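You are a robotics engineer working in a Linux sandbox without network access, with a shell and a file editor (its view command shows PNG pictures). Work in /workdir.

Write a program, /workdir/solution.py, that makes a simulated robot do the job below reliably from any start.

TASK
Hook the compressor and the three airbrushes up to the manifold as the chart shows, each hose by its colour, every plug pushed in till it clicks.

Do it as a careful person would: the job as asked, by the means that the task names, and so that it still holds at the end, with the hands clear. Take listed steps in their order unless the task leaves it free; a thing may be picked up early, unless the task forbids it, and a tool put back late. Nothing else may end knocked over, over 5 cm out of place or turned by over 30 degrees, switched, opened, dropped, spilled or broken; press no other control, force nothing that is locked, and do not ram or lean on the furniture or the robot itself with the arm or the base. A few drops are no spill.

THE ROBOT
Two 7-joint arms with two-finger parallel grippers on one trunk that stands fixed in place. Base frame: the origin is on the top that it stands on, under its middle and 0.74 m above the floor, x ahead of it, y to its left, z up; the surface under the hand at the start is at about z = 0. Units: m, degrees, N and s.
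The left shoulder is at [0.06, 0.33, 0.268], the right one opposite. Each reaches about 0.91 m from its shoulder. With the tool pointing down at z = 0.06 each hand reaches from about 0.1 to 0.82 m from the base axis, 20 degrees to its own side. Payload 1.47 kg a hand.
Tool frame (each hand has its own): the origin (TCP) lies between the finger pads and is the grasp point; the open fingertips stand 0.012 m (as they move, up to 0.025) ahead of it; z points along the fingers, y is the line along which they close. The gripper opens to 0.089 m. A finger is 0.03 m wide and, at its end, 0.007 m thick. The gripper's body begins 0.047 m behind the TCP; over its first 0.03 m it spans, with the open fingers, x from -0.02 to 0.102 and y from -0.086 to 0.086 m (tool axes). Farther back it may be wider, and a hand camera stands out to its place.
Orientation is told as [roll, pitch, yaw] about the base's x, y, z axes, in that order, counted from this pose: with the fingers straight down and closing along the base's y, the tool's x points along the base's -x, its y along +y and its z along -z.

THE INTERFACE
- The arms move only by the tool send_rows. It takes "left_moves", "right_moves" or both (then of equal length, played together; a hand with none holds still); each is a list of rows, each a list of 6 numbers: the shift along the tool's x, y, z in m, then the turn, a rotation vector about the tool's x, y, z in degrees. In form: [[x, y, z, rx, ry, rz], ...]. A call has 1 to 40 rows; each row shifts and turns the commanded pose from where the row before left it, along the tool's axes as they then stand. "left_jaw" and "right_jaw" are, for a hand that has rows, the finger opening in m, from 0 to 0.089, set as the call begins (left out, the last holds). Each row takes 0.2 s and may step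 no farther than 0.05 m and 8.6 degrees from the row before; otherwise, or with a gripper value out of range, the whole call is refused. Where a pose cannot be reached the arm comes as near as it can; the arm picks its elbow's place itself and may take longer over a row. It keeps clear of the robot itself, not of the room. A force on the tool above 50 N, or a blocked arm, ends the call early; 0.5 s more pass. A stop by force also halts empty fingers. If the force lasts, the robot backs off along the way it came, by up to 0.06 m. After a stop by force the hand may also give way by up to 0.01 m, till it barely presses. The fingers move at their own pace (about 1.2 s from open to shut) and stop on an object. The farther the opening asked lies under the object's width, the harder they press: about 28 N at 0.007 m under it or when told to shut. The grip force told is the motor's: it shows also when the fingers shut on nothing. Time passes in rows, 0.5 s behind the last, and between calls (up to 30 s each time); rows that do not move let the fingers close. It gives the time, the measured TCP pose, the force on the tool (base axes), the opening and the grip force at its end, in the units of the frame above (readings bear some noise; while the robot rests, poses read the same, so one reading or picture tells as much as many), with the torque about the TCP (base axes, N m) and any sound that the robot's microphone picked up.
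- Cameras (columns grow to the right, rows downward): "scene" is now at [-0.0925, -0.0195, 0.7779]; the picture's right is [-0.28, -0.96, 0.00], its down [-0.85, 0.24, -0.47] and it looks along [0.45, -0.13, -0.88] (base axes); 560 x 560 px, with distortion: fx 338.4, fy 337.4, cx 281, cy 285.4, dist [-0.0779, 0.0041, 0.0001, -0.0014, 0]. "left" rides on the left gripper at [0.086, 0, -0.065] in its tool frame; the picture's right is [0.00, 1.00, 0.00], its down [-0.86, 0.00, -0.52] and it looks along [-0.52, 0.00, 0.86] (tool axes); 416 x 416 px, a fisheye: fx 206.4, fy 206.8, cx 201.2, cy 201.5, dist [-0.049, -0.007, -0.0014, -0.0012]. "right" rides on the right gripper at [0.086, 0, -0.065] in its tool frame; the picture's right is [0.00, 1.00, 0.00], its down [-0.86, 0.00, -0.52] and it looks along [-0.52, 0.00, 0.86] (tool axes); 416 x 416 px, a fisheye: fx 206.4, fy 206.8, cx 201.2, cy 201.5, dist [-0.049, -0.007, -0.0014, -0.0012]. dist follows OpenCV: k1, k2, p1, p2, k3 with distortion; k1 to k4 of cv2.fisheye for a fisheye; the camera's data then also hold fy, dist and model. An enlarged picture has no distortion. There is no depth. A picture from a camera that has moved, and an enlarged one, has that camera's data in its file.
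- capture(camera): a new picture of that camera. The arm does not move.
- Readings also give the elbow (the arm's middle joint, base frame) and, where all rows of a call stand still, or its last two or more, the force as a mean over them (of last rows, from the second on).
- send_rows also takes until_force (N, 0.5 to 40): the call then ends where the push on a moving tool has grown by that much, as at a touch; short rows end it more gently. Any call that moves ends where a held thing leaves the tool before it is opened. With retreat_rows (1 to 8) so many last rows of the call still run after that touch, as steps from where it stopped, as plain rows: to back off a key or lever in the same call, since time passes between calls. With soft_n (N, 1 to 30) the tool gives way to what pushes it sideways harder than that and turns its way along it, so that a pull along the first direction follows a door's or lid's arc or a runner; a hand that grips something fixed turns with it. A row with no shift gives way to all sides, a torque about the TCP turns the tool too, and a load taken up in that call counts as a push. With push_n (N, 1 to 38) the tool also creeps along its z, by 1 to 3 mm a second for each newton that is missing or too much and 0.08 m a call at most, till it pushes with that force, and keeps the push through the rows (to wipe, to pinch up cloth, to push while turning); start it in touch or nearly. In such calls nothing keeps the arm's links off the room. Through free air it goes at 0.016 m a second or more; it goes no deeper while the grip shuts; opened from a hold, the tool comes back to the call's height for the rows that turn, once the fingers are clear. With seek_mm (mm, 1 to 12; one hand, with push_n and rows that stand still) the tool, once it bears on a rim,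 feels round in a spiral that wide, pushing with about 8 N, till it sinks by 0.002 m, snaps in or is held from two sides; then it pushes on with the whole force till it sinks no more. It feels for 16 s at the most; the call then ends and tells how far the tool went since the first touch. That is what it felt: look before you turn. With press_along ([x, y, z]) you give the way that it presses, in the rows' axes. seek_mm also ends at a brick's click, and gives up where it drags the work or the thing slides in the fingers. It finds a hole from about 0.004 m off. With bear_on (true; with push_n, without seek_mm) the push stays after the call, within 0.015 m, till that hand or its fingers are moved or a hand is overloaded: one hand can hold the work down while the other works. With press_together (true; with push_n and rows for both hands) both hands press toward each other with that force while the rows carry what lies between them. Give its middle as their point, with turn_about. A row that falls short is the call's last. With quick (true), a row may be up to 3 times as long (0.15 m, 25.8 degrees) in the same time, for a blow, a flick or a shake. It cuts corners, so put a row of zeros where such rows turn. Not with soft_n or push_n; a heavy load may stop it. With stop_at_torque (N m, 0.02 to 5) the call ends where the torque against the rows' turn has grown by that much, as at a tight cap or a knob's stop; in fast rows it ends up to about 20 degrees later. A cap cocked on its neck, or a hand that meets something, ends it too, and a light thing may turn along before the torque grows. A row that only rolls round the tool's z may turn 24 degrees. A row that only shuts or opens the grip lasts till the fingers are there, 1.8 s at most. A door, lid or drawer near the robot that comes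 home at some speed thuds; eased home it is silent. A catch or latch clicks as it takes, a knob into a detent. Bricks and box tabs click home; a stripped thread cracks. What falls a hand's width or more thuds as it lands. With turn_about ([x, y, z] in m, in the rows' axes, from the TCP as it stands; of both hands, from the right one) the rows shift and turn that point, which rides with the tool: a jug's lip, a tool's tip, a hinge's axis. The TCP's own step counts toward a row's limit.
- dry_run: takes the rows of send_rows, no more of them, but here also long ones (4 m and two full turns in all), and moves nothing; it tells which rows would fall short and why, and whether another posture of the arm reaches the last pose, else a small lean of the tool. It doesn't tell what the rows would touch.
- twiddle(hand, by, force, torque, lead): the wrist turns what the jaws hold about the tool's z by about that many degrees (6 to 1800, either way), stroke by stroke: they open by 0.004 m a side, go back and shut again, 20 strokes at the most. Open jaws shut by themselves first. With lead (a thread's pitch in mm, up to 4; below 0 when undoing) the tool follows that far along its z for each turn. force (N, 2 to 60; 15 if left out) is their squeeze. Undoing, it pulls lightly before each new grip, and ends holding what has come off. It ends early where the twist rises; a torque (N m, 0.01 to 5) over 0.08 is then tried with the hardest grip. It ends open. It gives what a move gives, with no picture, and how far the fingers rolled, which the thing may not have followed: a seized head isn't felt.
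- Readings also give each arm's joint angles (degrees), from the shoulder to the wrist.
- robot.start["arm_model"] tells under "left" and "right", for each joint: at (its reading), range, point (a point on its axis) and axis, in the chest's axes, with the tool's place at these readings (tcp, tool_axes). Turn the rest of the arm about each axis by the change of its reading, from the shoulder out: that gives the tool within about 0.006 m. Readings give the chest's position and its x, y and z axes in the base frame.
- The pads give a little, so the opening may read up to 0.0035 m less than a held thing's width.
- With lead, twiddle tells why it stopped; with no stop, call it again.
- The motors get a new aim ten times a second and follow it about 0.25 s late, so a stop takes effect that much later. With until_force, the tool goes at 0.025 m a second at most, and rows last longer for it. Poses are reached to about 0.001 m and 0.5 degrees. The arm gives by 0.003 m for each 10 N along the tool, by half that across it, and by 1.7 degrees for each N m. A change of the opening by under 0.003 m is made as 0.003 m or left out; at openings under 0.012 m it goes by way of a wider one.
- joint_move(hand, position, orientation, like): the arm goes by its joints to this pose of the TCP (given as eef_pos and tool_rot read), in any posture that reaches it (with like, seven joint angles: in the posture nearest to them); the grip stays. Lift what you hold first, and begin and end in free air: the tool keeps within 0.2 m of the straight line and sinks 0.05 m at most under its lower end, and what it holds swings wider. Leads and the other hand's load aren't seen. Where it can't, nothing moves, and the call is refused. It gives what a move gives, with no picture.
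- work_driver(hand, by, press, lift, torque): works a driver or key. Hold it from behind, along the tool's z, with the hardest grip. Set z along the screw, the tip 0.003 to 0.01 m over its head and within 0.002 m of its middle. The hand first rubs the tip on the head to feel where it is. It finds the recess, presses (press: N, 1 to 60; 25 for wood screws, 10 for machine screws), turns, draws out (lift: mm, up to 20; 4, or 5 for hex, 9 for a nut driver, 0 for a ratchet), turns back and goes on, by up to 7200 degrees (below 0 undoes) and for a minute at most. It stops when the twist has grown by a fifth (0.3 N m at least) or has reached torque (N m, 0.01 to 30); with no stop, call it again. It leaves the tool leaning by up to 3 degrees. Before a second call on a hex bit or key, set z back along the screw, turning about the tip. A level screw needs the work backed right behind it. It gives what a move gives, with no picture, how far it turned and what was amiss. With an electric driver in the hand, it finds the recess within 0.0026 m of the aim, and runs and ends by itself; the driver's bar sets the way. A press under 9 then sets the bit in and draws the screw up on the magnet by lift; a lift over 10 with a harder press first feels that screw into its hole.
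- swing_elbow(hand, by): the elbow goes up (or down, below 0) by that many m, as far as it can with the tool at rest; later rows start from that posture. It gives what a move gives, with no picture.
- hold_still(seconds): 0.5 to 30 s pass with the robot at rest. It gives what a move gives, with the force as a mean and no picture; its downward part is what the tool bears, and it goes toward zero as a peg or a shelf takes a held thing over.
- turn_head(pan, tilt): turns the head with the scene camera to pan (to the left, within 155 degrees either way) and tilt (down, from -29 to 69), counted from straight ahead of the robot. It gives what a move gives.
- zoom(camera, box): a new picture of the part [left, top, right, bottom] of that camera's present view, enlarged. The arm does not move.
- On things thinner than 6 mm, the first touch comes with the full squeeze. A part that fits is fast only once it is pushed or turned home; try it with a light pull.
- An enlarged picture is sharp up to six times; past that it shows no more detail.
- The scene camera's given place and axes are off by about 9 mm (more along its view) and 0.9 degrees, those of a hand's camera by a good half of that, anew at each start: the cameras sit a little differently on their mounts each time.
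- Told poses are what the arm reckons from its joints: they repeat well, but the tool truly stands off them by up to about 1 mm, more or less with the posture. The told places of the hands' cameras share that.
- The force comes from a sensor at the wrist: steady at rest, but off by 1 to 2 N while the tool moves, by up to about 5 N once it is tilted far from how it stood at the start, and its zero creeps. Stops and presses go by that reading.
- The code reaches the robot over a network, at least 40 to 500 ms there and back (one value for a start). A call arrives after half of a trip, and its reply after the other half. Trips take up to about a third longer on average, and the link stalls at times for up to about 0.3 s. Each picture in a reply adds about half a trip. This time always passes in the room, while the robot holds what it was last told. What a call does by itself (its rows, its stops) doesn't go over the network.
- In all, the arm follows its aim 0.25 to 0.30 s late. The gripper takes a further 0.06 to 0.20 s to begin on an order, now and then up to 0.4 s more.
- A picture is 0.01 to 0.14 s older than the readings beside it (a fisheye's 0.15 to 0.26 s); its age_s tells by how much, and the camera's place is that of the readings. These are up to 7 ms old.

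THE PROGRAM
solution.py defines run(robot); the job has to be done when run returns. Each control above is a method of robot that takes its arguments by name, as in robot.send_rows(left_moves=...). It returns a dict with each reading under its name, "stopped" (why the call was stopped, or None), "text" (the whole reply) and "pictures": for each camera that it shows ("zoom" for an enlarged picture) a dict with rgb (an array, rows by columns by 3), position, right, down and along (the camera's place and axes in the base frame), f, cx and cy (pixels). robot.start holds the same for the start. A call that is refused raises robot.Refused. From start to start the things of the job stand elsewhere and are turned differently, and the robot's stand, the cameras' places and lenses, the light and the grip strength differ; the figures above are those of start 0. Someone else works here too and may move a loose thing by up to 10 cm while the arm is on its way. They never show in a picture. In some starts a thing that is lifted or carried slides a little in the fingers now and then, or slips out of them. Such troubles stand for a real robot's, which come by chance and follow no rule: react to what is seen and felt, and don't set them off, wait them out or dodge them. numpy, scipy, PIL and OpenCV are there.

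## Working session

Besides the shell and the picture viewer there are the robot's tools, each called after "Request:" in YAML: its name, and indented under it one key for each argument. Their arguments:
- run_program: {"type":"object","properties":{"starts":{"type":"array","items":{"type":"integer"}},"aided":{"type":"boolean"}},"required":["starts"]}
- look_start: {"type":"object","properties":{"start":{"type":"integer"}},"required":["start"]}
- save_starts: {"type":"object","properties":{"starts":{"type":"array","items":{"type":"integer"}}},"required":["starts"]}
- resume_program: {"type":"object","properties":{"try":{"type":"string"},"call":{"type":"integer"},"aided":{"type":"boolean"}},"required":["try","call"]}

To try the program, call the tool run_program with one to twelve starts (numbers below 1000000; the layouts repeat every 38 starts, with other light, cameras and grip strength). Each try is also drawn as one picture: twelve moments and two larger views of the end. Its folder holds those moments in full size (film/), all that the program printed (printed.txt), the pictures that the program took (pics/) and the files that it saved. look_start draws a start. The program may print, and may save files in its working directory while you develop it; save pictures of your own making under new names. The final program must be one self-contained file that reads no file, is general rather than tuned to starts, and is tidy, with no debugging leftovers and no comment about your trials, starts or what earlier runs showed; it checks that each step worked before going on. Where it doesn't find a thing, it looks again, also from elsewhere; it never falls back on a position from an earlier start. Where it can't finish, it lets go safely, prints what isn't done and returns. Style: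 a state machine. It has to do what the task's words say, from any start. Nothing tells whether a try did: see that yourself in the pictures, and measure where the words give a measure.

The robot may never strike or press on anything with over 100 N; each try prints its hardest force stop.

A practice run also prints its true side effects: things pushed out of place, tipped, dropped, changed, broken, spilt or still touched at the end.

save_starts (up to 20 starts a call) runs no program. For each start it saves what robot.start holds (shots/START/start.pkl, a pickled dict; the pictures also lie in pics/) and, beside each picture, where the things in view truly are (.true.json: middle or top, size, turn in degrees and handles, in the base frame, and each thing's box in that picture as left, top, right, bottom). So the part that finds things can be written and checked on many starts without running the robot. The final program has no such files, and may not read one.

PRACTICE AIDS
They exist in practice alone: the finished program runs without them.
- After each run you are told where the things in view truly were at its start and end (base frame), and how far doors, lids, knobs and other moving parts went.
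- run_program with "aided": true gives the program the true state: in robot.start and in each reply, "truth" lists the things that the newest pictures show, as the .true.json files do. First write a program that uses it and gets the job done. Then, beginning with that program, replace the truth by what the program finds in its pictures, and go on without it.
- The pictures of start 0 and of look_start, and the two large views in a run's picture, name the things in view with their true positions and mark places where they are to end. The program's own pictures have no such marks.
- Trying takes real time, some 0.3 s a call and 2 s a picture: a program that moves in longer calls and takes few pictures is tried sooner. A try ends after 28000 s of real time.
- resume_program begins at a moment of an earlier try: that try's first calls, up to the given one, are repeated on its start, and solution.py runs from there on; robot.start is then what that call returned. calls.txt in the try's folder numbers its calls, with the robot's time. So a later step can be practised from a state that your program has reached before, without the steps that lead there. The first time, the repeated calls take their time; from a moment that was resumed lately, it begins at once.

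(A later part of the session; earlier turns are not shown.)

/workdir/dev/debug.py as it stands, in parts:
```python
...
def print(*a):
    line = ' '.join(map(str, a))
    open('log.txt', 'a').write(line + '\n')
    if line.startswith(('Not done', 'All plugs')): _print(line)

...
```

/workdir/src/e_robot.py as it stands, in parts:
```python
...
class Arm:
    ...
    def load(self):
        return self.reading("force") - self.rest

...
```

```bash
cd /workdir && cat src/a_geometry.py src/d_plugs.py
```

```text
"""Hooks a compressor and three airbrushes up to a manifold, as the chart on the bench shows."""
import collections
import contextlib
import copy
import functools
import itertools
import math

import cv2
import numpy as np
from scipy import ndimage
from scipy.optimize import least_squares
from scipy.spatial.transform import Rotation

HANDS = ("left", "right")
UP = np.array([0.0, 0.0, 1.0])
TOOL_DOWN = np.diag([-1.0, 1.0, -1.0])
ELBOW_RANGE = (20.0, 174.0)


# ---------------------------------------------------------------- geometry

def unit(v):
    v = np.asarray(v, float)
    return v / np.linalg.norm(v, axis=-1, keepdims=True)


def heading(yaw):
    angle = np.radians(yaw)
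    return np.stack([np.cos(angle), np.sin(angle), 0 * angle], -1)


def yaw_of(v):
    return math.degrees(math.atan2(v[1], v[0]))


def wrap(angle, middle=0.0):
    return (angle - middle + 180.0) % 360.0 - 180.0 + middle


def level_axes(yaw):
    """Rows: the heading, the way to its left, and up."""
    return np.array([heading(yaw), heading(yaw + 90), UP])


def turn(vector):
    """Matrix of a rotation vector given in radians."""
    return cv2.Rodrigues(np.asarray(vector, float))[0]


def tool_axes(roll=0.0, pitch=0.0, yaw=0.0):
    return Rotation.from_euler("xyz", [roll, pitch, yaw], degrees=True).as_matrix() @ TOOL_DOWN


def tool_angles(axes):
    return Rotation.from_matrix(axes @ TOOL_DOWN).as_euler("xyz", degrees=True)


class Pose(collections.namedtuple("Pose", "place yaw lean", defaults=[np.zeros(3)])):
    """A tool pose: the fingers point down at a yaw that counts whole turns, then lean by a rotation vector."""

    @property
    def axes(self):
        return turn(np.radians(self.lean)) @ tool_axes(yaw=self.yaw)

    def shifted(self, shift):
        return self._replace(place=self.place + shift)

    def at_height(self, z):
        return self.shifted((z - self.place[2]) * UP)

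    def drawn_back(self, by):
        return self.shifted(-by * self.axes[:, 2])

    def drawn_up(self, z):
        """Drawn back along the fingers till it is at least so high."""
        return self.drawn_back(max(z - self.place[2], 0) / -self.axes[2, 2])

    def drawn_aside(self, by):
        """Drawn back on the level, the way that the hand leans."""
        return self.shifted(-by * unit(self.axes[:, 2] * [1, 1, 0]))

    def toward(self, other, share):
        return Pose(*(mine + share * (theirs - mine) for mine, theirs in zip(self, other)))


class View:
    """A picture with the camera that took it."""

    def __init__(self, picture):
        self.rgb = picture.get("rgb")
        self.place = np.array(picture["position"], float)
        u, _, vt = np.linalg.svd(np.array([picture["right"], picture["down"], picture["along"]], float).T)
        self.axes = u @ vt
        self.focal = np.array([picture["f"], picture.get("fy", picture["f"])], float)
        self.centre = np.array([picture["cx"], picture["cy"]], float)
        self.model = picture.get("model")
        self.dist = np.array(picture.get("dist", ()), float)

    def paint(self):
        return paint_of(self.rgb)

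    def moved(self, rotation, shift):
        """The same picture, with the camera carried by x -> rotation x + shift."""
        other = copy.copy(self)
        other.place = rotation @ self.place + shift
        other.axes = rotation @ self.axes
        return other

    def project(self, points):
        c = (np.asarray(points, float) - self.place) @ self.axes
        if self.model == "fisheye":
            r = np.hypot(c[..., 0], c[..., 1]) + 1e-12
            t = np.arctan2(r, c[..., 2])
            gain = t * np.polyval(np.r_[self.dist[::-1], 1.0], t * t) / r
            return c[..., :2] * gain[..., None] * self.focal + self.centre
        x, y = (c[..., i] / np.maximum(c[..., 2], 1e-4) for i in (0, 1))
        if self.dist.size:
            k1, k2, p1, p2, k3 = self.dist
            r2 = np.minimum(x * x + y * y, 3.0)
            gain = 1 + r2 * (k1 + r2 * (k2 + r2 * k3))
            x, y = (x * gain + 2 * p1 * x * y + p2 * (r2 + 2 * x * x),
                    y * gain + p1 * (r2 + 2 * y * y) + 2 * p2 * x * y)
        return np.stack([x, y], -1) * self.focal + self.centre

    def rays(self, pixels):
        pixels = np.asarray(pixels, float)
        flat = ((pixels - self.centre) / self.focal).reshape(-1, 1, 2)
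        if self.model == "fisheye":
            flat = cv2.fisheye.undistortPoints(flat, np.eye(3), self.dist)
        elif self.dist.size:
            flat = cv2.undistortPoints(flat, np.eye(3), self.dist)
        rays = unit(np.c_[flat.reshape(-1, 2), np.ones(len(flat))]) @ self.axes.T
        return rays.reshape(pixels.shape[:-1] + (3,))

    def at_height(self, pixels, z):
        rays = self.rays(pixels)
        return self.place + rays * ((z - self.place[2]) / rays[..., 2])[..., None]

    def shows(self, points, layers):
        """The paint at these points; nought where the picture doesn't reach."""
        return sample(self.paint[..., layers], self.project(points))

    def covers(self, points):
        pixels = self.project(points)
        return np.all((pixels > 1) & (pixels < len(self.rgb) - 2), -1)

    def scale(self, points):
        """Pixels to the metre at these points."""
        depth = (np.asarray(points) - self.place) @ self.axes[:, 2]
        return self.focal[0] / np.where(depth > 1e-3, depth, np.inf)


class Chain:
    """Kinematics of one arm."""

    def __init__(self, model, chest):
        self.zero = np.radians(model["at"])
        self.limits = np.array(model["range"], float)
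        self.limits[3] = np.clip(ELBOW_RANGE, *self.limits[3])
        self.points = np.array(model["point"]) + chest
        self.axes = unit(model["axis"])
        self.tcp = np.array(model["tcp"]) + chest
        self.tool = np.array(model["tool_axes"]).T
        self.side = np.sign(self.points[0, 1])
        self.shoulder = self.points[1]
        self.foot = np.array([np.r_[self.shoulder[:2], z, 0.06] for z in np.arange(0.0, self.shoulder[2], 0.04)])

    def frames(self, joints):
        """Point and axis of each joint, and the tool's place and axes."""
        rotation, shift = np.eye(3), np.zeros(3)
        points, axes = np.empty((7, 3)), np.empty((7, 3))
        for i, angle in enumerate(np.radians(joints) - self.zero):
            points[i] = rotation @ self.points[i] + shift
            axes[i] = rotation @ self.axes[i]
            rotation = rotation @ turn(self.axes[i] * angle)
            shift = points[i] - rotation @ self.points[i]
        return points, axes, rotation @ self.tcp + shift, rotation @ self.tool

    def solve(self, place, axes, seed, held):
        """Joint angles near the seed that reach the pose while one joint is held, or None."""
        joints = np.array(seed, float)
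        free = [i for i in range(7) if i != held]
        for _ in range(25):
            points, spins, tcp, tool = self.frames(joints)
            error = np.r_[place - tcp, 0.2 * cv2.Rodrigues(axes @ tool.T)[0].ravel()]
            if np.linalg.norm(error) < 5e-4:
                return joints
            jacobian = np.c_[np.cross(spins, tcp - points), 0.2 * spins].T[:, free]
            step = np.degrees(jacobian.T @ np.linalg.solve(jacobian @ jacobian.T + 1e-4 * np.eye(6), error))
            joints[free] += step * min(1.0, 25.0 / max(np.abs(step).max(), 1e-9))
        return None

    def postures(self, place, yaw, axes):
        """Postures that reach a pose, from the one with the elbow on top outward, each with its swing.

        The last joint counts the whole turn that the yaw tells, so it may lie beyond its range.
        """
        bearing = yaw_of(place - 0.25 * axes[:, 2] - self.shoulder)
        seed = [-self.side * bearing, 10.0, 0.0, 125.0, 0.0, 45.0, -180.0 + self.side * (yaw - bearing)]
        first = self.solve(place, axes, seed, 2)
        if first is None:
            return []
        found = [(0.0, first)]
        for way in (-1, 1):
            joints = first
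            for swing in range(10, 70, 10):
                joints = self.solve(place, axes, joints + np.eye(7)[6] * 10 * way, 6)
                if joints is None:
                    break
                found.append((swing, joints))
        return found

    def reaches(self, pose):
        return any(self.slack(joints) > 0 for _, joints in self.postures(pose.place, pose.yaw, pose.axes))

    def slack(self, joints):
        """Degrees left to the nearest joint limit."""
        return float(np.minimum(joints - self.limits[:, 0], self.limits[:, 1] - joints).min())

    def balls(self, joints):
        """Spheres (x, y, z, radius) that hold the arm from its shoulder to its flange."""
        points, axes, _, tool = self.frames(joints)
        shoulder, elbow, wrist, flange = points[1], points[3], points[4], points[6]
        balls = []
        for share, bulge in ((0.0, 0.075), (0.3, 0.07), (0.6, 0.02), (0.85, 0.0)):
            middle = shoulder + share * (points[2] - shoulder)
            balls += [np.r_[middle + sign * bulge * axes[1], 0.055] for sign in (-1, 1)]
        for share, bulge in ((0.0, 0.085), (0.2, 0.08), (0.4, 0.04), (0.6, 0.0), (0.8, 0.02), (1.0, 0.03)):
            middle = elbow + share * (wrist - elbow)
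            spin = axes[3] if share < 0.5 else axes[5]
            balls += [np.r_[middle + sign * bulge * spin, 0.055] for sign in (-1, 1)]
        balls += [np.r_[flange - back * tool[:, 2], 0.05] for back in (0.0, 0.05, 0.1)]
        return np.array(balls)


def tip_reach(opening):
    """How far the fingertips stand ahead of the TCP."""
    return math.sqrt(0.055 ** 2 - (opening / 2 - 0.009) ** 2) - 0.030


def gripper_balls(place, axes, opening):
    """Spheres (x, y, z, radius) that hold the gripper and its camera."""
    half, tip = opening / 2, tip_reach(opening)
    finger = [(x, half + 0.0035, tip - back, 0.0035) for x in (-0.0115, 0.0, 0.0115) for back in (0.0035, 0.015)]
    finger += [(x, half + out, tip - back, radius) for x in (-0.009, 0.009)
               for out, back, radius in ((0.007, 0.027, 0.007), (0.007, 0.038, 0.007), (0.016, 0.05, 0.009),
                                         (0.026, 0.063, 0.009), (0.039, 0.073, 0.009))]
    finger += [(0.0, 0.036, -0.062, 0.02), (0.0, 0.02, -0.1, 0.036)]
    body = [(0.0, 0.0, -0.067, 0.022), (0.0, 0.0, -0.14, 0.042),
            (0.086, 0.0, -0.068, 0.022), (0.073, 0.0, -0.1, 0.018), (0.055, 0.0, -0.135, 0.018)]
    balls = np.array(finger + [(x, -y, z, r) for x, y, z, r in finger] + body)
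    return np.c_[balls[:, :3] @ axes.T + place, balls[:, 3]]


class Box:
    """An upright box, given by its spans in a frame that is turned about the vertical."""

    def __init__(self, origin, yaw, along, across, height):
        self.origin = np.array([origin[0], origin[1], 0.0])
        self.axes = level_axes(yaw).T
        self.low, self.high = np.array([along, across, height], float).T

    def distances(self, points):
        """How far the points lie outside; below nought for those within."""
        local = (points - self.origin) @ self.axes
        out = np.maximum(self.low - local, local - self.high)
        return np.linalg.norm(np.maximum(out, 0), axis=-1) + np.minimum(out.max(-1), 0)


def distances_to(boxes, points):
    return np.min([box.distances(points) for box in boxes], 0)


def least_gap(boxes, balls):
    return float((distances_to(boxes, balls[:, :3]) - balls[:, 3]).min())


def gap_between(balls, others):
    apart = np.linalg.norm(balls[:, None, :3] - others[None, :, :3], axis=2)
    return float((apart - balls[:, None, 3] - others[None, :, 3]).min())


# ---------------------------------------------------------------- fingers, plugs and hoses

CAMERA_PLACE = np.array([0.0863, 0.0, -0.0646])
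CAMERA_AXES = unit([[0.0, 1.0, 0.0], [-0.856, 0.0, -0.517], [-0.517, 0.0, 0.856]]).T
FINGER = np.array([[16.6, 2.0, 21.8], [17.3, 6.1, 20.9], [12.6, 7.6, 9.4], [6.0, 14.1, 15.9], [8.9, 13.1, -14.0],
                   [-11.2, 1.7, -13.1], [-13.6, -0.2, -11.8], [-15.2, 0.0, 24.9], [13.4, 0.0, 24.9]]) / 1000
FINGER_EDGES = np.array([(0, 1), (1, 2), (2, 3), (3, 4), (5, 6), (6, 7), (7, 8)])
FINGER_OPENING = 0.03

TIP, SLEEVE_FRONT, SLEEVE_BACK, TAIL = 0.0238, 0.0027, -0.018, -0.025
NIPPLE_RADIUS, SLEEVE_RADIUS, TAIL_RADIUS = 0.00345, 0.0079, 0.0044
TRUE_TIP, PLUG_HEIGHT, PLUG_BULGE = 0.025, 0.0075, 0.006
PLUG_LIKENESS, ASKEW = 0.4, 4.5
HOSE_HEIGHT, HOSE_STEP = 0.004, 0.008


def fit_fingers(view, opening):
    """The turn and shift that bring a hand camera, given in the tool's frame, to its true place; and the fit."""
    def outline(p):
        points, out = polygon_edges(FINGER + [0, (opening + p[6]) / 2, 0], FINGER_EDGES, view.axes[:, 2], 4)
        points, out = np.r_[points, points * [1, -1, 1]], np.r_[out, out * [1, -1, 1]]
        return (points - view.place) @ turn(p[3:6]).T + view.place + p[:3], out, np.full(len(out), DARK)

    shifts = grid(span(0.014, 0.001), span(0.014, 0.001), span(0.014, 0.002)) @ view.axes.T
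    p, share = fit_outline(view, outline, np.zeros(7), [0.005] * 3 + [0.004] * 3 + [0.0003], shifts, 0.0015)
    back = turn(-p[3:6])
    return back, view.place - back @ (view.place + p[:3]), share


def plug_axis(yaw, pitch):
    return np.array([math.cos(yaw) * math.cos(pitch), math.sin(yaw) * math.cos(pitch), math.sin(pitch)])


def plug_outline(view, colour, pose):
    """Edges of a held plug at (x, y, z, yaw, pitch), without the sleeve's flanks, which the fingers hide."""
    axis = plug_axis(*pose[3:5])
    sight = unit(pose[:3] - view.place)
    side = unit(np.cross(axis, sight))
    face = np.cross(axis, side)
    from_behind = np.sign(axis @ sight)
    slope = (SLEEVE_RADIUS - TAIL_RADIUS) / (SLEEVE_BACK - TAIL)
    sink = np.clip(slope * (axis @ sight) / (face @ sight), -0.9, 0.9)
    edges = []
    for out in (side, -side):
        ring = math.sqrt(1 - sink ** 2) * out + sink * face
        edges += [(s * axis + NIPPLE_RADIUS * out, out, BRASS) for s in (0.019, 0.0205, 0.022, 0.0235)]
        edges += [(s * axis + (TAIL_RADIUS + slope * (s - TAIL)) * ring, unit(ring - slope * axis), colour)
                  for s in np.linspace(TAIL + 0.001, SLEEVE_BACK - 0.002, 4)]
    for angle in span(0.45, 0.15):
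        ring = math.cos(angle) * face + math.sin(angle) * side
        edges += [(TIP * axis + from_behind * NIPPLE_RADIUS * ring, axis, BRASS),
                  (SLEEVE_FRONT * axis + SLEEVE_RADIUS * ring, -axis, BRASS)]
    points, out, layers = zip(*edges)
    return pose[:3] + np.array(points), np.array(out), np.array(layers)


def fit_held_plug(view, colour, middle, yaw):
    """The tip and the axis of a plug that is held at about this place, or None.

    One picture tells little about its height. A plug that is held nose down lay propped up on a hose, so it is higher.
    """
    outline = functools.partial(plug_outline, view, colour)
    shifts = grid(span(0.012, 0.001), span(0.002, 0.001), [0.0]) @ level_axes(yaw)
    guesses = [np.r_[middle + PLUG_HEIGHT * max(-pitch, 0) * UP, math.radians(yaw), pitch]
               for pitch in np.radians([0, 6, -7, -14])]
    fits = [fit_outline(view, outline, guess, [0.005, 0.005, 0.0002, 0.05, 0.04], shifts, 0.0012) for guess in guesses]
    fitted, share = max(fits, key=lambda fit: fit[1] - 0.6 * abs(fit[0][4]))
    axis = plug_axis(*fitted[3:])
    return (fitted[:3] + TRUE_TIP * axis, axis) if share > 0.25 else None


Plug = collections.namedtuple("Plug", "colour place yaw likeness view")
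PLUG_PARTS = ([(0.014, 0), (0.018, 0), (0.0215, 0)],
              [(0.007, -0.004), (0.007, 0), (0.007, 0.004)],
              [(along, side) for along in (-0.001, -0.008, -0.015) for side in (-0.005, 0, 0.005)] + [(-0.024, 0)] * 2,
              [(0.0295, 0), (0.0295, 0), (0.02, -0.0072), (0.02, 0.0072), (-0.003, 0), (-0.003, 0)],
              [(along, side) for along in (-0.012, -0.028) for side in (-0.014, 0.014)])


def plug_likeness(view, places, yaws):
    """For each place, heading and colour how much that looks like a plug lying there."""
    spots = np.array([np.array(sum(PLUG_PARTS, [])) @ level_axes(yaw)[:2] for yaw in yaws])
    seen = view.shows(places[:, None, None] + spots, [BLACK, PINK, BLUE, TEAL, BRASS])
    ends = np.cumsum([len(part) for part in PLUG_PARTS[:-1]])
    nipple, collar, sleeve, beside_brass, beside_sleeve = (part.mean(2) for part in np.split(seen, ends, 2))
    brass = (nipple + collar + 2 * np.minimum(nipple, collar)) / 4 * (1 - beside_brass)
    return brass[..., [BRASS]] * (sleeve * (1 - beside_sleeve))[..., :BRASS]


def in_sight(view, points, boxes):
    """Which of these points on the bench no box hides from the camera."""
    sight = view.place - points
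    lines = points[:, None] + np.arange(0.0, 0.2, 0.005)[:, None] * (sight / sight[:, 2:])[:, None]
    return (distances_to(boxes, lines).min(1) > 0) & view.covers(points)


def find_plugs(view, boxes):
    """The plugs that lie on the bench outside of the boxes and their shadows."""
    rows, columns = np.nonzero(cv2.blur(view.paint[..., BRASS], (3, 3)) > 0.5)
    if not len(rows):
        return []
    brass = view.at_height(np.c_[columns, rows].astype(float), PLUG_HEIGHT)
    brass = np.unique(np.round(brass[view.scale(brass) > 500] / 0.0025), axis=0) * 0.0025
    brass = brass[in_sight(view, brass, boxes)]
    if not len(brass):
        return []
    yaws = np.arange(-180, 180, 10)
    middles = brass[:, None] - 0.007 * heading(yaws)
    likeness = np.concatenate([plug_likeness(view, middles[:, i], [yaw]) for i, yaw in enumerate(yaws)], 1)
    plugs = []
    while likeness.max() > 0.8 * PLUG_LIKENESS and len(plugs) < 12:
        i, j, colour = np.unravel_index(likeness.argmax(), likeness.shape)
        places, near = middles[i, j] + grid(span(0.003, 0.0005), span(0.003, 0.0005), [0.0]), yaws[j] + span(9, 1.5)
        finer = plug_likeness(view, places, near)[..., colour]
        weights = np.maximum(finer - 0.9 * finer.max(), 1e-12)
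        place, yaw = np.average(places, 0, weights.sum(1)), np.average(near, 0, weights.sum(0))
        sight = place - view.place
        parallax = PLUG_BULGE * (sight @ heading(yaw)) / -sight[2] * heading(yaw)
        plugs.append(Plug(int(colour), place - parallax, float(yaw), float(finer.max()), view))
        likeness[np.linalg.norm(brass - place - 0.012 * heading(yaw), axis=1) < 0.0135] = 0
        likeness[np.linalg.norm(middles - place, axis=2) < 0.012] = 0
    return [plug for plug in plugs if plug.likeness > PLUG_LIKENESS]


class TopView(View):
    """What several pictures show on the bench, as seen from straight above."""

    PIXEL, CORNER = 0.002, np.array([-0.1, -0.9])

    def __init__(self, views, hung):
        """The hoses that hang from the given sockets are drawn wherever they may be, since their height isn't seen."""
        rows, columns = np.mgrid[:800, :400]
        points = np.dstack([np.dstack([columns, rows]) * self.PIXEL + self.CORNER, np.full(rows.shape, HOSE_HEIGHT)])
        self.paint = np.max([view.shows(points, slice(LIGHT)) for view in views], 0)
        eye, ghosts = views[0].place, np.zeros_like(self.paint)
        for socket in hung:
            near = np.linalg.norm(points - socket.mouth, axis=2) < 0.28
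            for z in np.arange(0.015, socket.mouth[2], 0.01):
                seen = self.shows(eye + (points[near] - eye) * eye[2] / (eye[2] - z), socket.colour)
                ghosts[near, socket.colour] = np.maximum(ghosts[near, socket.colour], seen)
        self.paint = np.maximum(self.paint, ghosts)

    def project(self, points):
        return (np.asarray(points)[..., :2] - self.CORNER) / self.PIXEL

    def free_room(self, without):
        """A function that tells how far points lie from the nearest hose but the one of the given colour."""
        taken = ndimage.uniform_filter(np.delete(self.paint[..., :BRASS], without, 2).max(2), 3) > 0.4
        distances = np.float32(ndimage.distance_transform_edt(~taken) * self.PIXEL)
        return lambda points: sample(distances, self.project(points))


def hose_likeness(view, colour, points, yaws):
    """How much a line of this colour and of a hose's width runs through each point at its heading."""
    middle, left, right = (view.shows(points + by * heading(yaws + 90), colour) for by in (0, 0.0075, -0.0075))
    return middle * (1 - 0.85 * np.maximum(left, right))


def trace_hose(view, colour, start, yaw):
    """Follows a hose from a point on; gives points along it, a step apart, and its heading at each."""
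    bends = span(16, 4)
    paths, scores = np.array([[np.r_[start[:2], HOSE_HEIGHT, yaw]]]), np.zeros(1)
    best, top = paths[0], 0.0
    for step in range(round(0.75 / HOSE_STEP)):
        yaws = paths[:, -1, 3:] + bends
        ways = HOSE_STEP * heading(yaws)
        seen = sum(hose_likeness(view, colour, paths[:, -1:, :3] + share * ways, yaws) for share in (0.5, 1.0)) / 2
        totals = (scores[:, None] + seen - 0.25 - 0.001 * bends ** 2).ravel()
        ends = np.dstack([paths[:, -1:, :3] + ways, yaws]).reshape(-1, 4)
        order = np.argsort(-totals)
        distinct = np.unique(np.round(ends[order] / [0.002, 0.002, 1, 8]), axis=0, return_index=True)[1]
        kept = order[np.sort(distinct)[:80]]
        paths, scores = np.concatenate([paths[kept // len(bends)], ends[kept, None]], 1), totals[kept]
        if scores[0] > top or step == 0:
            best, top = paths[0], scores[0]
        elif scores[0] < top - 2.0:
            break
    return best[:, :3], best[:, 3]


def find_hose(view, colour, near, yaw, reach):
    """The point and heading of the hose that passes within reach of a point, and how like one it looks."""
    across, yaws = grid(span(reach, 0.0005), yaw + span(40, 2)).T
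    points = near * [1, 1, 0] + HOSE_HEIGHT * UP + across[:, None] * heading(yaw + 90)
    ways = heading(yaws)
    likeness = np.mean([hose_likeness(view, colour, points + by * ways, yaws) for by in span(0.018, 0.003)], 0)
    close = (np.abs(across - across[likeness.argmax()]) < 0.004) * np.maximum(likeness - 0.9 * likeness.max(), 1e-9)
    return np.average(points, 0, close), float(np.average(yaws, 0, close)), float(likeness.max())
```

```bash
cd /workdir && cat dev/p25.py dev/replay.py dev/t25.py dev/t23.py dev/pics.py; ls runs | tail -20; ls runs/046*/ runs/046*/pics
```

```text
def run(robot):
    job = Job(robot); job.calibrate(); job.survey(); job.inspect()
    b = job.bench; s = job.socket = b.outlet; arm = job.arm = job.left; rig = job.rig
    p = job.plug_for(s); r = job.right
    for y in (-0.2, -0.05):
        try:
            r.travel(Pose(np.array([0.505, y - 0.02, 0.21]), -90.)); r.look(np.array([0.49, y + 0.0, 0.0]), 0.07); r.look(np.array([0.49, y + 0.07, 0.0]), 0.07)
        except Setback as e: print(e)
    g = Grasp(arm, PLUG, p.place - GRASP_BEHIND * heading(p.yaw), arm.natural_yaw(p.yaw + 180), (0, -18))
    arm.jaw(0.025); arm.travel(g.pose.drawn_back(LOOK_RISE))
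    job.close_on(g); arm.settle()
    for i in range(45):
        arm.nudge(np.clip((16 - np.linalg.norm(arm.load)) / 2000, 0.001, 0.006) * heading(100))
        print(arm.pose.place[1].round(4), arm.load.round(), end='; ')
        if np.linalg.norm(arm.load) > 15: break
    rig.look(s.mouth + [0.06, 0, 0], 0.2); r.look(np.array([0.49, -0.03, 0.0]), 0.07)
    arm.relax()
# rebuilds a Job from a run's pictures by replaying calibrate/survey/inspect against the saved pictures
exec(open('dev/kin.py').read())
import json
def pics_of(run):
    d='runs/%s/pics/'%run
    fs=sorted((f for f in os.listdir(d) if f.endswith('.json') and 'true' not in f),key=lambda f:int(f.split('_')[0]))
    return d,fs
def load_pic(d,f):
    j=json.load(open(d+f)); j['rgb']=cv2.imread(d+f.replace('json','png'))[:,:,::-1].copy(); return j
def from_run(run,k,B):
    d,fs=pics_of(run)
    r=R(); r.start=start(k); job=Job(r); rig=job.rig
    scenes=[i for i,f in enumerate(fs) if 'scene' in f]
    rig.scene=View(load_pic(d,fs[scenes[1]])); tiles=[View(load_pic(d,f)) for f in fs[scenes[1]+1:scenes[1]+5]]
    tm=np.array([[B[0]-.043,B[1]+x,.055] for x in (.39,.33,.27,.21)]); ta=np.array([[B[0]-.043,B[1]+x,.093] for x in (.085,0,-.085)])
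    seen=np.r_[find_row(tiles,4,PORT_HEIGHT,PORT_PITCH),find_row(tiles,3,BRUSH_HEIGHT,BRUSH_PITCH)]
    rig.correction=camera_correction(tiles[0].place,seen,np.r_[tm,ta])
    V=lambda i: View(load_pic(d,fs[i])).moved(*rig.correction)
    chart=read_chart(V(scenes[2]-1),(tm[-1]+ta[0])/2,0.)
    job.bench=b=Bench(tm,ta,chart[0],[PINK,BLUE,TEAL],chart[1])
    b.outlet=Socket('compressor',*find_compressor(V(scenes[2]+1)),BLACK,'left',1); rig.boxes=b.boxes()
    for h in rig.arms: put(rig,h,PARKS[h])
    job.views,job.plugs=[],[]; job.add_views([V(scenes[2]+i) for i in (2,3,4)])
    return job
exec(open('dev/replay.py').read())
np.set_printoptions(precision=3)
job=from_run('042_start25',25,(.468,-.405)); b=job.bench; s=b.outlet
p=job.plug_for(s); place=p.place-GRASP_BEHIND*heading(p.yaw)
print([a.chain.limits[6] for a in job.rig.arms.values()])
for arm,flip,lean in itertools.product(job.rig.arms.values(),(0,180),PLUG.leans):
    g=Grasp(arm,PLUG,place,arm.natural_yaw(p.yaw+flip),lean)
    if g.reachable(): 
        print(arm.hand,round(g.yaw),lean,round(arm.posture(g.pose)[1],3),[bool(arm.posture(g.pose.shifted(d*heading(p.yaw)))) for d in (.1,.2,.25,.3,.35)])
for arm in job.left,job.right:
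  with job.rig.among(b.boxes(without=[s,'compressor'])):
    for roll in (0,15,-15,30,-30):
        q=s.pose_for(PINCH_TO_TIP,np.array([0,0,.008]),roll*s.way); f=arm.posture(q); print(arm.hand,roll,f and round(f[1],3),end='; ')
exec(open('dev/replay.py').read())
np.set_printoptions(precision=4)
job=from_run('042_start23',23,(.518,-.355)); b=job.bench; s=b.outlet; arm=job.left
d,fs=pics_of('042_start23'); sc=[i for i,f in enumerate(fs) if 'scene' in f][2:]
for i in sc[:8]+sc[-1:]:
    s.mouth,s.yaw=find_compressor(View(load_pic(d,fs[i+1])).moved(*job.rig.correction)); print(fs[i],s.mouth,round(s.yaw,1),round(b.room_at(s,-15*s.way,-STANDOFF,2*SLEEVE_RADIUS),4))
with job.rig.among(b.boxes(without=[s])):
  for roll in (0,-8,-15,-22):
    lean=np.array([roll,0,0])@level_axes(s.yaw)
    first,last=(s.pose_for(at,USUAL_GRIP,lean) for at in (-STANDOFF,HOME_DEPTH))
    out=[]
    for p in (first,last,first.drawn_back(.06),last.shifted(LATCH_FORCE/ARM_STIFFNESS*s.way)):
        hand=gripper_balls(p.place,p.axes,.0163); ps=arm.chain.postures(p.place,p.yaw,p.axes)
        out.append('h%.3f n%d %s'%(least_gap(job.rig.boxes,hand),len(ps),'' if not ps else 'sl%.0f el%.0f r%.3f'%(arm.chain.slack(ps[0][1]),ps[0][1][3],least_gap(job.rig.boxes,arm.chain.balls(ps[0][1])))))
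    print(roll,out)
print([f for f in fs[sc[0]:sc[5]] if 'scene' in f])
# python3 dev/pics.py cols size run:n,n,n-m ...
import sys, json
sys.path.insert(0,'dev'); from data import *; from util import *
ims=[];labs=[]
for spec in sys.argv[3:]:
    run,ns=spec.split(':'); want=set()
    for p in ns.split(','):
        a=p.split('-'); want|=set(range(int(a[0]),int(a[-1])+1))
    d='runs/%s/pics/'%run
    for f in sorted((f for f in os.listdir(d) if f.endswith('.json') and 'true' not in f),key=lambda f:int(f.split('_')[0])):
        n=int(f.split('_')[0])
        if n in want: ims.append(cv2.imread(d+f.replace('json','png'))); labs.append('%s %s'%(run[9:],f[:-5]))
print(len(ims)); sheet(ims,'v/a.png',cols=int(sys.argv[1]),size=int(sys.argv[2]),labels=labs,bgr=True)
038_start14
038_start19
038_start9
039_start190131
039_start38044
039_start3840
039_start9770
040_start190131
041_start48
041_start53
041_start56
042_start20
042_start21
042_start22
042_start23
042_start24
042_start25
044_start23
045_start25
046_start25
runs/046_start25/:
calls.txt
film
film.png
pics
printed.txt
solution.py

runs/046_start25/pics:
000_left.json
000_left.png
000_right.json
000_right.png
000_scene.json
000_scene.png
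004_zoom.json
004_zoom.png
016_zoom.json
016_zoom.png
021_scene.json
021_scene.png
022_zoom.json
022_zoom.png
023_zoom.json
023_zoom.png
024_zoom.json
024_zoom.png
025_zoom.json
025_zoom.png
032_zoom.json
032_zoom.png
033_zoom.json
033_zoom.png
034_zoom.json
034_zoom.png
035_zoom.json
035_zoom.png
045_zoom.json
045_zoom.png
046_zoom.json
046_zoom.png
047_zoom.json
047_zoom.png
051_zoom.json
051_zoom.png
052_zoom.json
052_zoom.png
053_scene.json
053_scene.png
054_zoom.json
054_zoom.png
055_zoom.json
055_zoom.png
056_zoom.json
056_zoom.png
057_zoom.json
057_zoom.png
058_zoom.json
058_zoom.png
059_zoom.json
059_zoom.png
060_zoom.json
060_zoom.png
061_zoom.json
061_zoom.png
062_zoom.json
062_zoom.png
063_zoom.json
063_zoom.png
068_zoom.json
068_zoom.png
069_zoom.json
069_zoom.png
075_zoom.json
075_zoom.png
077_zoom.json
077_zoom.png
145_zoom.json
145_zoom.png
146_zoom.json
146_zoom.png
```

```bash
cd /workdir && python3 dev/pics.py 4 400 046_start25:53,54,68,69,75,77,145,146; cat runs/046_start25/printed.txt
```

```text
8
0.2083 [ 1. -7. -0.]; 0.2116 [ 2. -9. -0.]; 0.2133 [  3. -12.  -0.]; 0.2151 [  3. -12.  -0.]; 0.2182 [ 2. -9. -0.]; 0.2203 [  2. -12.  -0.]; 0.2218 [  2. -13.  -0.]; 0.2251 [  2. -10.  -0.]; 0.2265 [  2. -13.  -0.]; 0.2278 [  2. -12.  -0.]; 0.2315 [  2. -10.  -0.]; 0.2344 [  2. -10.  -1.]; 0.2426 [-0. -0. -0.]; 0.2483 [-0. -1. -0.]; 0.2542 [-0. -1. -0.]; 0.2599 [-0. -1. -0.]; 0.2655 [-0. -1. -0.]; 0.2714 [-0. -1. -0.]; 0.2769 [-0. -1. -0.]; 0.2836 [-0. -0. -0.]; 0.2892 [-0. -1. -0.]; 0.2947 [-0. -0. -0.]; 0.3012 [-1. -1. -0.]; 0.3072 [-0. -1. -0.]; 0.3126 [-0. -1. -0.]; 0.3179 [-0. -1. -0.]; 0.3241 [-0. -1. -1.]; 0.3302 [-1. -1. -0.]; 0.3359 [-0. -1. -0.]; 0.3417 [-1. -1. -0.]; 0.3473 [-0. -1. -0.]; 0.3529 [-0. -0. -0.]; 0.3598 [-1. -0. -0.]; 0.3652 [ 0.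 -0. -0.]; 0.371 [-0. -1. -0.]; 0.3768 [-0. -1. -0.]; 0.3829 [-0. -1. -0.]; 0.3886 [-0. -1. -0.]; 0.3944 [-0. -1. -0.]; 0.4001 [-0. -1. -0.]; 0.4067 [-0. -1. -0.]; 0.4122 [ 0. -2. -0.]; 0.4172 [-0. -4.  1.]; 0.4205 [ 1. -9.  1.]; 0.4205 [  1. -14.   1.]; 
```

View /workdir/v/a.png

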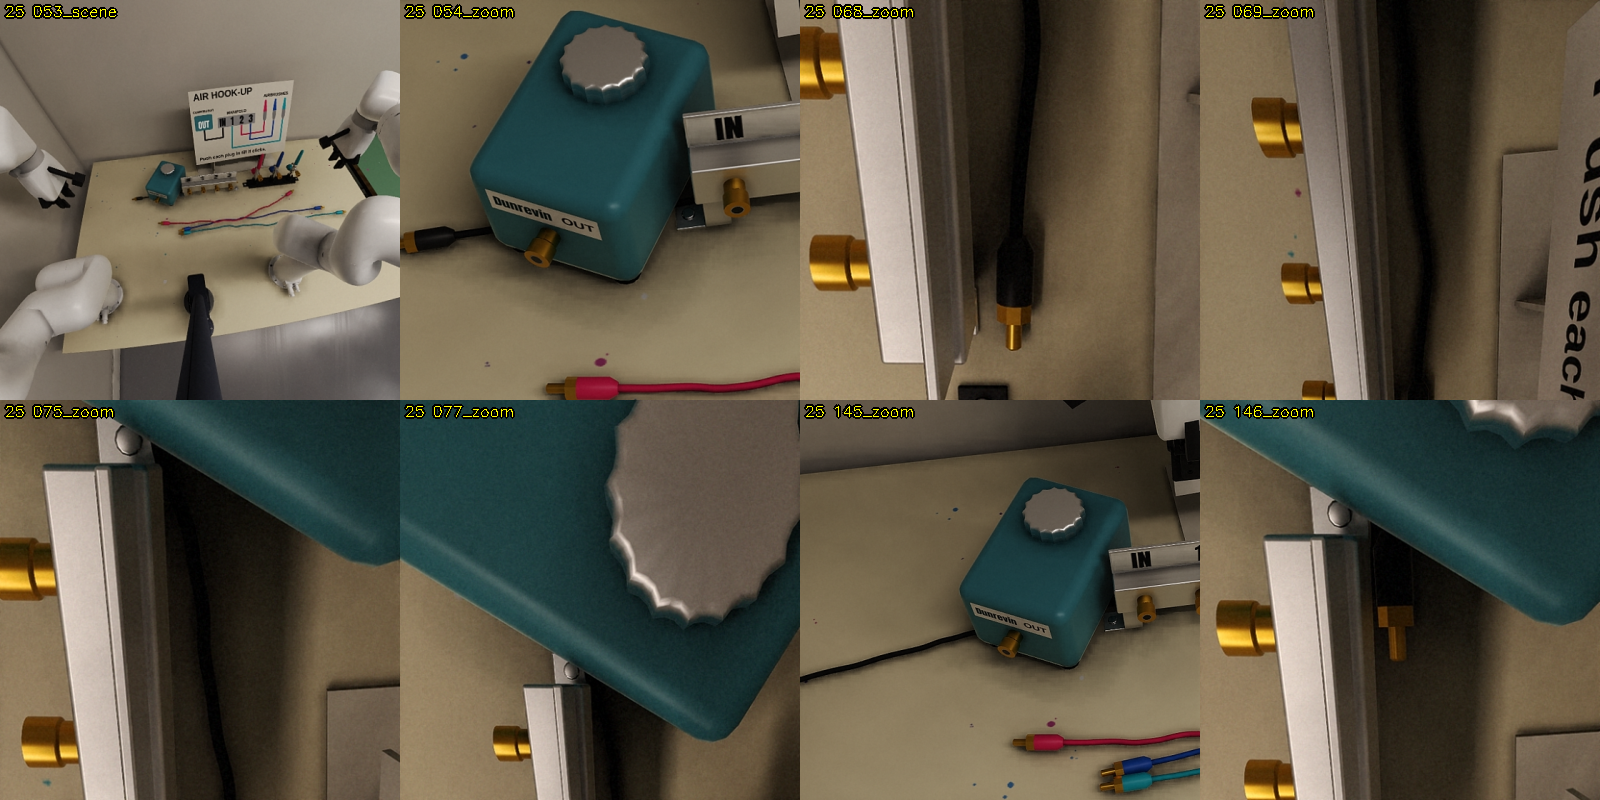

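```bash
cd /workdir && cat dev/ed.py dev/debug.py && sed -n 95,139p src/c_fixtures.py && cat dev/kin.py && ls runs | tr '\n' ' ' && python3 - <<'E'
import json
t=json.load(open('shots/25/pics/000_scene.true.json'))
print(json.dumps(t)[:2500])
E
```

```text
def sub(path, old, new, count=1):
    path='/workdir/src/'+path if '/' not in path else path
    s=open(path).read(); assert s.count(old)>=1, (path, old); open(path,'w').write(s.replace(old,new,count))
def between(path, a, b, new):
    path='/workdir/src/'+path if '/' not in path else path
    s=open(path).read(); i=s.index(a); j=s.index(b,i); open(path,'w').write(s[:i]+new+s[j:])

_print = print
def print(*a):
    line = ' '.join(map(str, a))
    open('log.txt', 'a').write(line + '\n')
    if line.startswith(('Not done', 'All plugs')): _print(line)

_call = Rig.call
def _logged(self, control, **a):
    r = _call(self, control, **a)
    if (r.get('stopped') and ('as much as was asked' not in r['stopped'] or a.get('until_force') == SNAG_FORCE)) or ('heard' in r['text'] and 'heard: snap' not in r['text']):
        print('   [%s %.0f] %s %s' % (control, r['clock'], (r.get('stopped') or '')[:110], [l for l in r['text'].splitlines() if 'heard' in l]))
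    return r
Rig.call = _logged

_best = Fetch.best
def _best_logged(self):
    m = _best(self); p = self.plug
    at = '%s %.0f' % (p.place[:2].round(3), p.yaw) if p else 'unseen'
    if not m: print('  no move for', self.socket.name, at); return m
    g = m.grasp
    print('  fetch %s %s: %s %s lean%s at %s %.0f to %s %.0f h%.2f c%.2f over%d t%.0f' % (self.socket.name, at, g.arm.hand, 'plug' if g.part is PLUG else 'hose', g.lean, g.place[:2].round(3), g.yaw, m.lay.place[:2].round(3), m.lay.yaw, m.start.place[2], m.cost, len(self.overhanging), self.rig.readings['clock']))
    return m
Fetch.best = _best_logged

_press, _nudge, _L = Job.press, Arm.nudge, []
def _press_logged(self, limit):
    log = []
    def nudge(arm, shift):
        _nudge(arm, shift); log.append("%.1f/%.0f,%.0f,%.0f" % (self.depth() * 1000, *(level_axes(self.socket.yaw) @ -arm.load)))
    Arm.nudge = nudge
    try: return _press(self, limit)
    finally: Arm.nudge = _nudge; print("    push", *log, self.rig.heard)
Job.press = _press_logged
    for reach, step, swing in ((0.009, 0.0015, span(75, 3)), (0.003, 0.0003, span(3, 0.5))):
        middles = (middles[:, None] + grid(span(reach, step), span(reach, step), [0.0])).reshape(-1, 3)
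        contrast = np.array([label_contrast(view, middles, yaw + by) for by in swing])
        weights = np.maximum(contrast - 0.98 * contrast.max(), 1e-12)
        middles, yaw = np.average(middles, 0, weights.sum(0))[None], yaw + np.average(swing, 0, weights.sum(1))
    return (middles[0] - LABEL_PLACE @ level_axes(yaw), float(yaw)) if contrast.max() > 0.25 else None


def teal_bodies(view):
    """Where thick teal things stand on the bench, the largest first."""
    thick = cv2.morphologyEx(np.uint8(view.paint[..., TEAL] > 0.4), cv2.MORPH_OPEN, np.ones((7, 7)))
    _, _, stats, middles = cv2.connectedComponentsWithStats(thick)
    return [view.at_height(middles[i], 0.06) for i in 1 + np.argsort(-stats[1:, cv2.CC_STAT_AREA])]


def brush_colours(view, mouths, yaw):
    """The colour of the handle above each airbrush socket, or None."""
    handle = grid([0.043], span(0.002, 0.002), np.linspace(0.05, 0.085, 8)) @ level_axes(yaw)
    seen = view.shows(mouths[:, None] + handle, [PINK, BLUE, TEAL]).mean(1)
    colours = [(PINK, BLUE, TEAL)[i] for i in seen.argmax(1)]
    return colours if seen.max(1).min() > 0.5 and len(set(colours)) == 3 else None


def read_chart(view, middle, yaw):
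    """The colours of the lines that leave ports 1 to 3 on the chart, and a point on its left edge; or None.

    The chart leans back behind the given point. Each line is a U whose left leg hangs from its port.
    """
    height, across = grid(np.arange(0.3, 0.11, -0.001), -span(0.4, 0.001)).T
    board = np.c_[CHART_DEPTH + CHART_LEAN * (height - CHART_FOOT), across, height - middle[2]]
    board = (middle + board @ level_axes(yaw)).reshape(-1, len(span(0.4, 0.001)), 3)
    legs = []
    for colour in (PINK, BLUE, TEAL):
        inked = cv2.morphologyEx(np.uint8(view.shows(board, colour) > 0.3), cv2.MORPH_CLOSE, np.ones((13, 13)))
        blots = cv2.dilate(cv2.morphologyEx(inked, cv2.MORPH_OPEN, np.ones((13, 13))), np.ones((15, 15)))
        stats = cv2.connectedComponentsWithStats(inked & ~blots)[2][1:]
        lines = stats[(stats[:, cv2.CC_STAT_WIDTH] > 40) & (stats[:, cv2.CC_STAT_HEIGHT] > 20)]
        if not len(lines):
            return None
        legs.append((lines[lines[:, cv2.CC_STAT_WIDTH].argmax(), cv2.CC_STAT_LEFT], colour))
    columns, colours = zip(*sorted(legs))
    steps = np.diff(columns)
    if steps.min() < 25 or steps.max() > 55:
        return None
    return list(colours), board[-1, columns[0]] + CHART_MARGIN * heading(yaw + 90)
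exec(open('dev/mock.py').read())
LOG=[]
def _goto(self,pose,near=None):
    near=self.joints if near is None else near
    c=[j for _,j in self.chain.postures(pose.place,pose.yaw,pose.axes) if self.chain.slack(j)>0]
    if not c: LOG.append('UNREACHED %s'%pose.place); return
    put(self.rig,self.hand,pose,min(c,key=lambda j:np.abs(j-near).max()),self.opening)
def _feel(self,goal,force=8,step=0): 
    _goto(self,goal); LOG.append('%s>%s'%(self.hand[0],goal.place.round(2))); return force!=5
def _act(self,control,**a):
    if control=='joint_move':
        self.rig.readings.update({self.hand+'_eef_pos':a['position'],self.hand+'_tool_rot':a['orientation'],self.hand+'_joint angles':a['like']}); LOG.append('%s=%s'%(self.hand[0],np.round(a['position'],2)))
def _jaw(self,o): self.shut=o==0; self.rig.readings[self.hand+'_width']=o or getattr(self,'thing',1e-4)
Arm.feel=_feel; Arm.act=_act; Arm.jaw=_jaw; Arm.nudge=lambda self,s: np.zeros(3); Arm.relax=Arm.settle=lambda self: None
DEBUG_DRIFT=lambda *a: None
def layout(job,seed):
    r=np.random.default_rng(seed); b=job.bench; IN=b.fixed[0].mouth
    yaw=r.uniform(-36,36); c=IN+[r.uniform(.07,min(.2,.66-IN[0])),r.uniform(.092,.195),0]
    b.outlet.mouth=c-.095*heading(yaw); b.outlet.yaw=yaw; job.rig.boxes=b.boxes()
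002_start1 003_start0 004_start0 005_start0 006_start0 007_start0 008_start0 009_start18 009_start4 010_start0 010_start12 011_start1 011_start2 011_start3 011_start4 011_start5 011_start6 011_start7 011_start8 011_start9 012_start10 012_start11 012_start13 012_start14 012_start15 012_start16 012_start17 012_start18 012_start19 012_start2 013_start0 014_start0 015_start0 015_start1 016_start0 016_start1 016_start14 016_start5 016_start7 016_start9 017_start0 018_start11 018_start12 018_start13 018_start19 018_start3 018_start9 019_start12 020_start12 021_start12 021_start13 021_start3 021_start9 022_start9 023_start9 024_start9 025_start9 026_start2 026_start4 026_start6 026_start9 027_start4 028_start4 029_start6 030_start10 030_start15 030_start16 030_start17 030_start18 030_start8 031_start10 031_start15 031_start16 031_start8 032_start0 032_start1 032_start11 032_start3 032_start5 032_start7 033_start12 033_start13 034_start12 035_start12 036_start12 037_start13 038_start0 038_start12 038_start13 038_start14 038_start19 038_start9 039_start190131 039_start38044 039_start3840 039_start9770 040_start190131 041_start48 041_start53 041_start56 042_start20 042_start21 042_start22 042_start23 042_start24 042_start25 044_start23 045_start25 046_start25 {"time_s": 0.0, "things": [{"name": "black hose plug", "centre": [0.465, 0.223, 0.007], "size": [0.016, 0.016, 0.05], "yaw": 3.0, "tilt": 90, "foot_top_z": [-0.003, 0.018], "box": [144, 286, 159, 294]}, {"name": "black hose plug", "centre": [0.491, -0.221, 0.007], "size": [0.016, 0.016, 0.05], "yaw": -2.0, "tilt": 90, "foot_top_z": [-0.003, 0.018]}, {"name": "pink airbrush hose", "centre": [0.322, -0.187, 0.006], "corners": [[0.321, 0.085, 0.007], [0.387, -0.449, 0.007], [0.387, -0.449, 0.007], [0.321, 0.085, 0.007]], "top_z":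 0.009, "box": [205, 248, 357, 317]}, {"name": "pink hose plug", "centre": [0.324, 0.107, 0.007], "size": [0.016, 0.016, 0.05], "yaw": -8.0, "tilt": 90, "foot_top_z": [-0.003, 0.018], "box": [188, 314, 205, 322]}, {"name": "pink hose plug", "centre": [0.397, -0.469, 0.007], "size": [0.016, 0.016, 0.05], "yaw": 27.0, "tilt": 90, "foot_top_z": [-0.003, 0.018], "box": [355, 240, 364, 250]}, {"name": "blue airbrush hose", "centre": [0.301, -0.274, 0.004], "corners": [[0.286, 0.0, 0.007], [0.301, -0.549, 0.007], [0.301, -0.549, 0.007], [0.286, 0.0, 0.007]], "top_z": 0.007, "box": [235, 274, 346, 319]}, {"name": "blue hose plug", "centre": [0.284, 0.023, 0.007], "size": [0.016, 0.016, 0.05], "yaw": 6.0, "tilt": 90, "foot_top_z": [-0.003, 0.018], "box": [219, 316, 236, 326]}, {"name": "blue hose plug", "centre": [0.301, -0.572, 0.007], "size": [0.016, 0.016, 0.05], "yaw": 0.0, "tilt": 90, "foot_top_z": [-0.003, 0.018]}, {"name": "teal airbrush hose", "centre": [0.268, -0.318, 0.003], "corners": [[0.268, 0.002, 0.007], [0.265, -0.638, 0.007], [0.265, -0.638, 0.007], [0.268, 0.002, 0.007]], "top_z": 0.007, "box": [236, 287, 351, 324]}, {"name": "teal hose plug", "centre": [0.268, 0.025, 0.007], "size": [0.016, 0.016, 0.05], "yaw": 2.0, "tilt": 90, "foot_top_z": [-0.003, 0.018], "box": [220, 321, 237, 330]}, {"name": "teal hose plug", "centre": [0.264, -0.661, 0.007], "size": [0.016, 0.016, 0.05], "yaw": -1.0, "tilt": 90, "foot_top_z": [-0.003, 0.018]}, {"name": "teal airbrush", "centre": [0.468, -0.49, 0.103], "size": [0.028, 0.086, 0.182], "yaw": -90.0, "tilt": 0, "foot_top_z": [0.012, 0.194], "box": [350, 183, 370, 223]}, {"name": "blue airbrush", "centre": [0.468, -0.405, 0.103], "size": [0.028, 0.086, 0.182], "yaw": -90.0, "tilt": 0, "foot_top_z": [0.012, 0.194], "box": [327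, 191, 347, 229]}, {"name": "pink airbrush", "centre": [0.468, -0.32, 0.103], "size": [0.028, 0.086, 0.182], "yaw": -90.0, "tilt": 0, "foot_top_z": [0.012, 0.194], "box
```

```bash
cd /workdir && sed -n 1,95p src/c_fixtures.py && python3 - <<'E'
import json
t=json.load(open('shots/25/pics/000_scene.true.json'))
for x in t['things'][13:]: print(x)
E
```

```text
# ---------------------------------------------------------------- sockets, compressor and chart

PORT_HEIGHT, PORT_PITCH = 0.055, 0.06
BRUSH_HEIGHT, BRUSH_PITCH = 0.093, 0.085
LABEL_PLACE, LABEL_HALF = np.array([0.0224, 0.0, 0.0246]), np.array([0.0, 0.0428, 0.0111])
CHART_DEPTH, CHART_FOOT, CHART_LEAN, CHART_MARGIN = 0.13, 0.096, 0.386, 0.165
HOLE_LIKENESS = 0.33


def socket_likeness(view, mouths, yaw):
    """How much each place looks like a dark hole in a brass face."""
    angles = np.arange(12) * math.pi / 6
    circle = np.outer(np.cos(angles), heading(yaw + 90)) + np.outer(np.sin(angles), UP)
    spots = np.r_[0.0015 * circle[::3], 0.0033 * circle, 0.0057 * circle]
    seen = view.shows(mouths[:, None] + spots, [LIGHT, WARM])
    (hole_light, hole_warm), (face_light, face_warm) = seen[:, :16].mean(1).T, seen[:, 16:].mean(1).T
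    dullest = np.sort(seen[:, 16:, 1], 1)[:, :4].mean(1)
    return np.minimum(face_warm - hole_warm + 1 - hole_light / (face_light + 0.05), 4 * dullest) / 2


def find_hole(view, guess, yaw, radius):
    """The socket mouth at the guess's height that lies within the radius, and how like one it looks."""
    best = np.array(guess, float)
    for reach, step in ((radius, 0.001), (0.0015, 0.0002)):
        mouths = best + grid(span(reach, step), span(reach, step), [0.0])
        likeness = socket_likeness(view, mouths, yaw)
        best = mouths[likeness.argmax()]
    return np.average(mouths, 0, np.maximum(likeness - 0.97 * likeness.max(), 1e-9)), float(likeness.max())


def find_holes(view, height, yaw):
    """All socket mouths in a picture, each with its likeness, supposing that they lie at this height."""
    size = round(0.016 * float(view.scale(view.at_height(np.full(2, len(view.rgb) / 2), height))))
    step = max(size // 24, 1)
    rows, columns = np.nonzero(cv2.blur(view.paint[..., BRASS], (size, size))[::step, ::step] > 0.12)
    if not len(rows):
        return []
    mouths = view.at_height(np.c_[columns, rows] * float(step), height)
    likeness = socket_likeness(view, mouths, yaw)
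    found = []
    while likeness.max() > 0.8 * HOLE_LIKENESS and len(found) < 12:
        mouth = mouths[likeness.argmax()]
        found.append(find_hole(view, mouth, yaw, 0.001))
        likeness[np.linalg.norm(mouths - mouth, axis=1) < 0.02] = 0
    return [hole for hole in found if hole[1] > HOLE_LIKENESS]


def find_row(views, count, height, pitch):
    """The mouths of so many sockets that stand in a row, from left to right, or None."""
    holes = [hole for view in views for hole in find_holes(view, height, 0.0)]
    mouths = np.array([mouth for mouth, _ in holes])
    best, row = 0.0, None
    for left, right in itertools.permutations(mouths, 2):
        line = left - right
        if abs(np.linalg.norm(line) / (pitch * (count - 1)) - 1) < 0.06 and abs(yaw_of(line) - 90) < 30:
            apart = np.linalg.norm(np.linspace(left, right, count)[:, None] - mouths, axis=2)
            likeness = sum(holes[i][1] for i in apart.argmin(1))
            if apart.min(1).max() < 0.005 and likeness > best:
                best, row = likeness, mouths[apart.argmin(1)]
    return row


def camera_correction(camera, seen, true):
    """The turn and shift that make a camera which saw points at some places see them at their true ones."""
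    rays = unit(seen - camera)

    def misfit(p):
        return np.r_[(unit(true - camera - p[:3]) - rays @ turn(p[3:]).T).ravel() / 0.0012, p[:3] / 0.007, p[3:] / 0.01]

    p = least_squares(misfit, np.zeros(6)).x
    return turn(p[3:]), camera + p[:3] - turn(p[3:]) @ camera


def label_contrast(view, middles, yaw):
    """How clearly the compressor's white label stands on teal at these places, facing this way."""
    corners = np.array([(0, -1, -1), (0, -1, 1), (0, 1, 1), (0, 1, -1)]) * LABEL_HALF @ level_axes(yaw)
    points, out = polygon_edges(corners, np.array([(0, 1), (1, 2), (2, 3), (3, 0)]), -heading(yaw), 12)
    outside, inside = (view.shows(middles[:, None] + points + 0.0012 * way, [TEAL, LIGHT]) for way in (out, -out))
    edges = ((outside - inside) @ [0.5, -0.5]).reshape(-1, 4, 12).mean(2)
    return np.minimum(edges.mean(1), 2 * edges.min(1) + 0.1)


def find_compressor(view):
    """The mouth of the compressor's socket and the heading that leads into it, going by its label; or None."""
    body = cv2.morphologyEx(np.uint8(view.paint[..., TEAL] > 0.3), cv2.MORPH_OPEN, np.ones((3, 3)))
    pale = (view.paint[..., LIGHT] > 0.45) & (view.paint[..., :LIGHT].max(2) < 0.2)
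    within = pale & cv2.morphologyEx(body, cv2.MORPH_CLOSE, np.ones((55, 55)))
    _, _, stats, patches = cv2.connectedComponentsWithStats(cv2.morphologyEx(within, cv2.MORPH_CLOSE, np.ones((7, 7))))
    largest = 1 + np.argsort(-stats[1:, cv2.CC_STAT_AREA])[:3]
    if not len(largest):
        return None
    middles, yaw = view.at_height(patches[largest], PORT_HEIGHT + LABEL_PLACE[2]), 0.0
    for reach, step, swing in ((0.009, 0.0015, span(75, 3)), (0.003, 0.0003, span(3, 0.5))):
{'name': 'pink airbrush', 'centre': [0.468, -0.32, 0.103], 'size': [0.028, 0.086, 0.182], 'yaw': -90.0, 'tilt': 0, 'foot_top_z': [0.012, 0.194], 'box': [304, 197, 322, 236]}
{'name': 'hook-up chart', 'centre': [0.627, -0.265, 0.188], 'size': [0.42, 0.14, 0.376], 'yaw': -86.0, 'tilt': 0, 'foot_top_z': [0.0, 0.376], 'box': [210, 90, 344, 242]}
{'name': 'bench compressor', 'centre': [0.488, 0.084, 0.061], 'size': [0.12, 0.19, 0.122], 'yaw': -118.0, 'tilt': 0, 'foot_top_z': [0.0, 0.122], 'box': [159, 230, 216, 292]}
```

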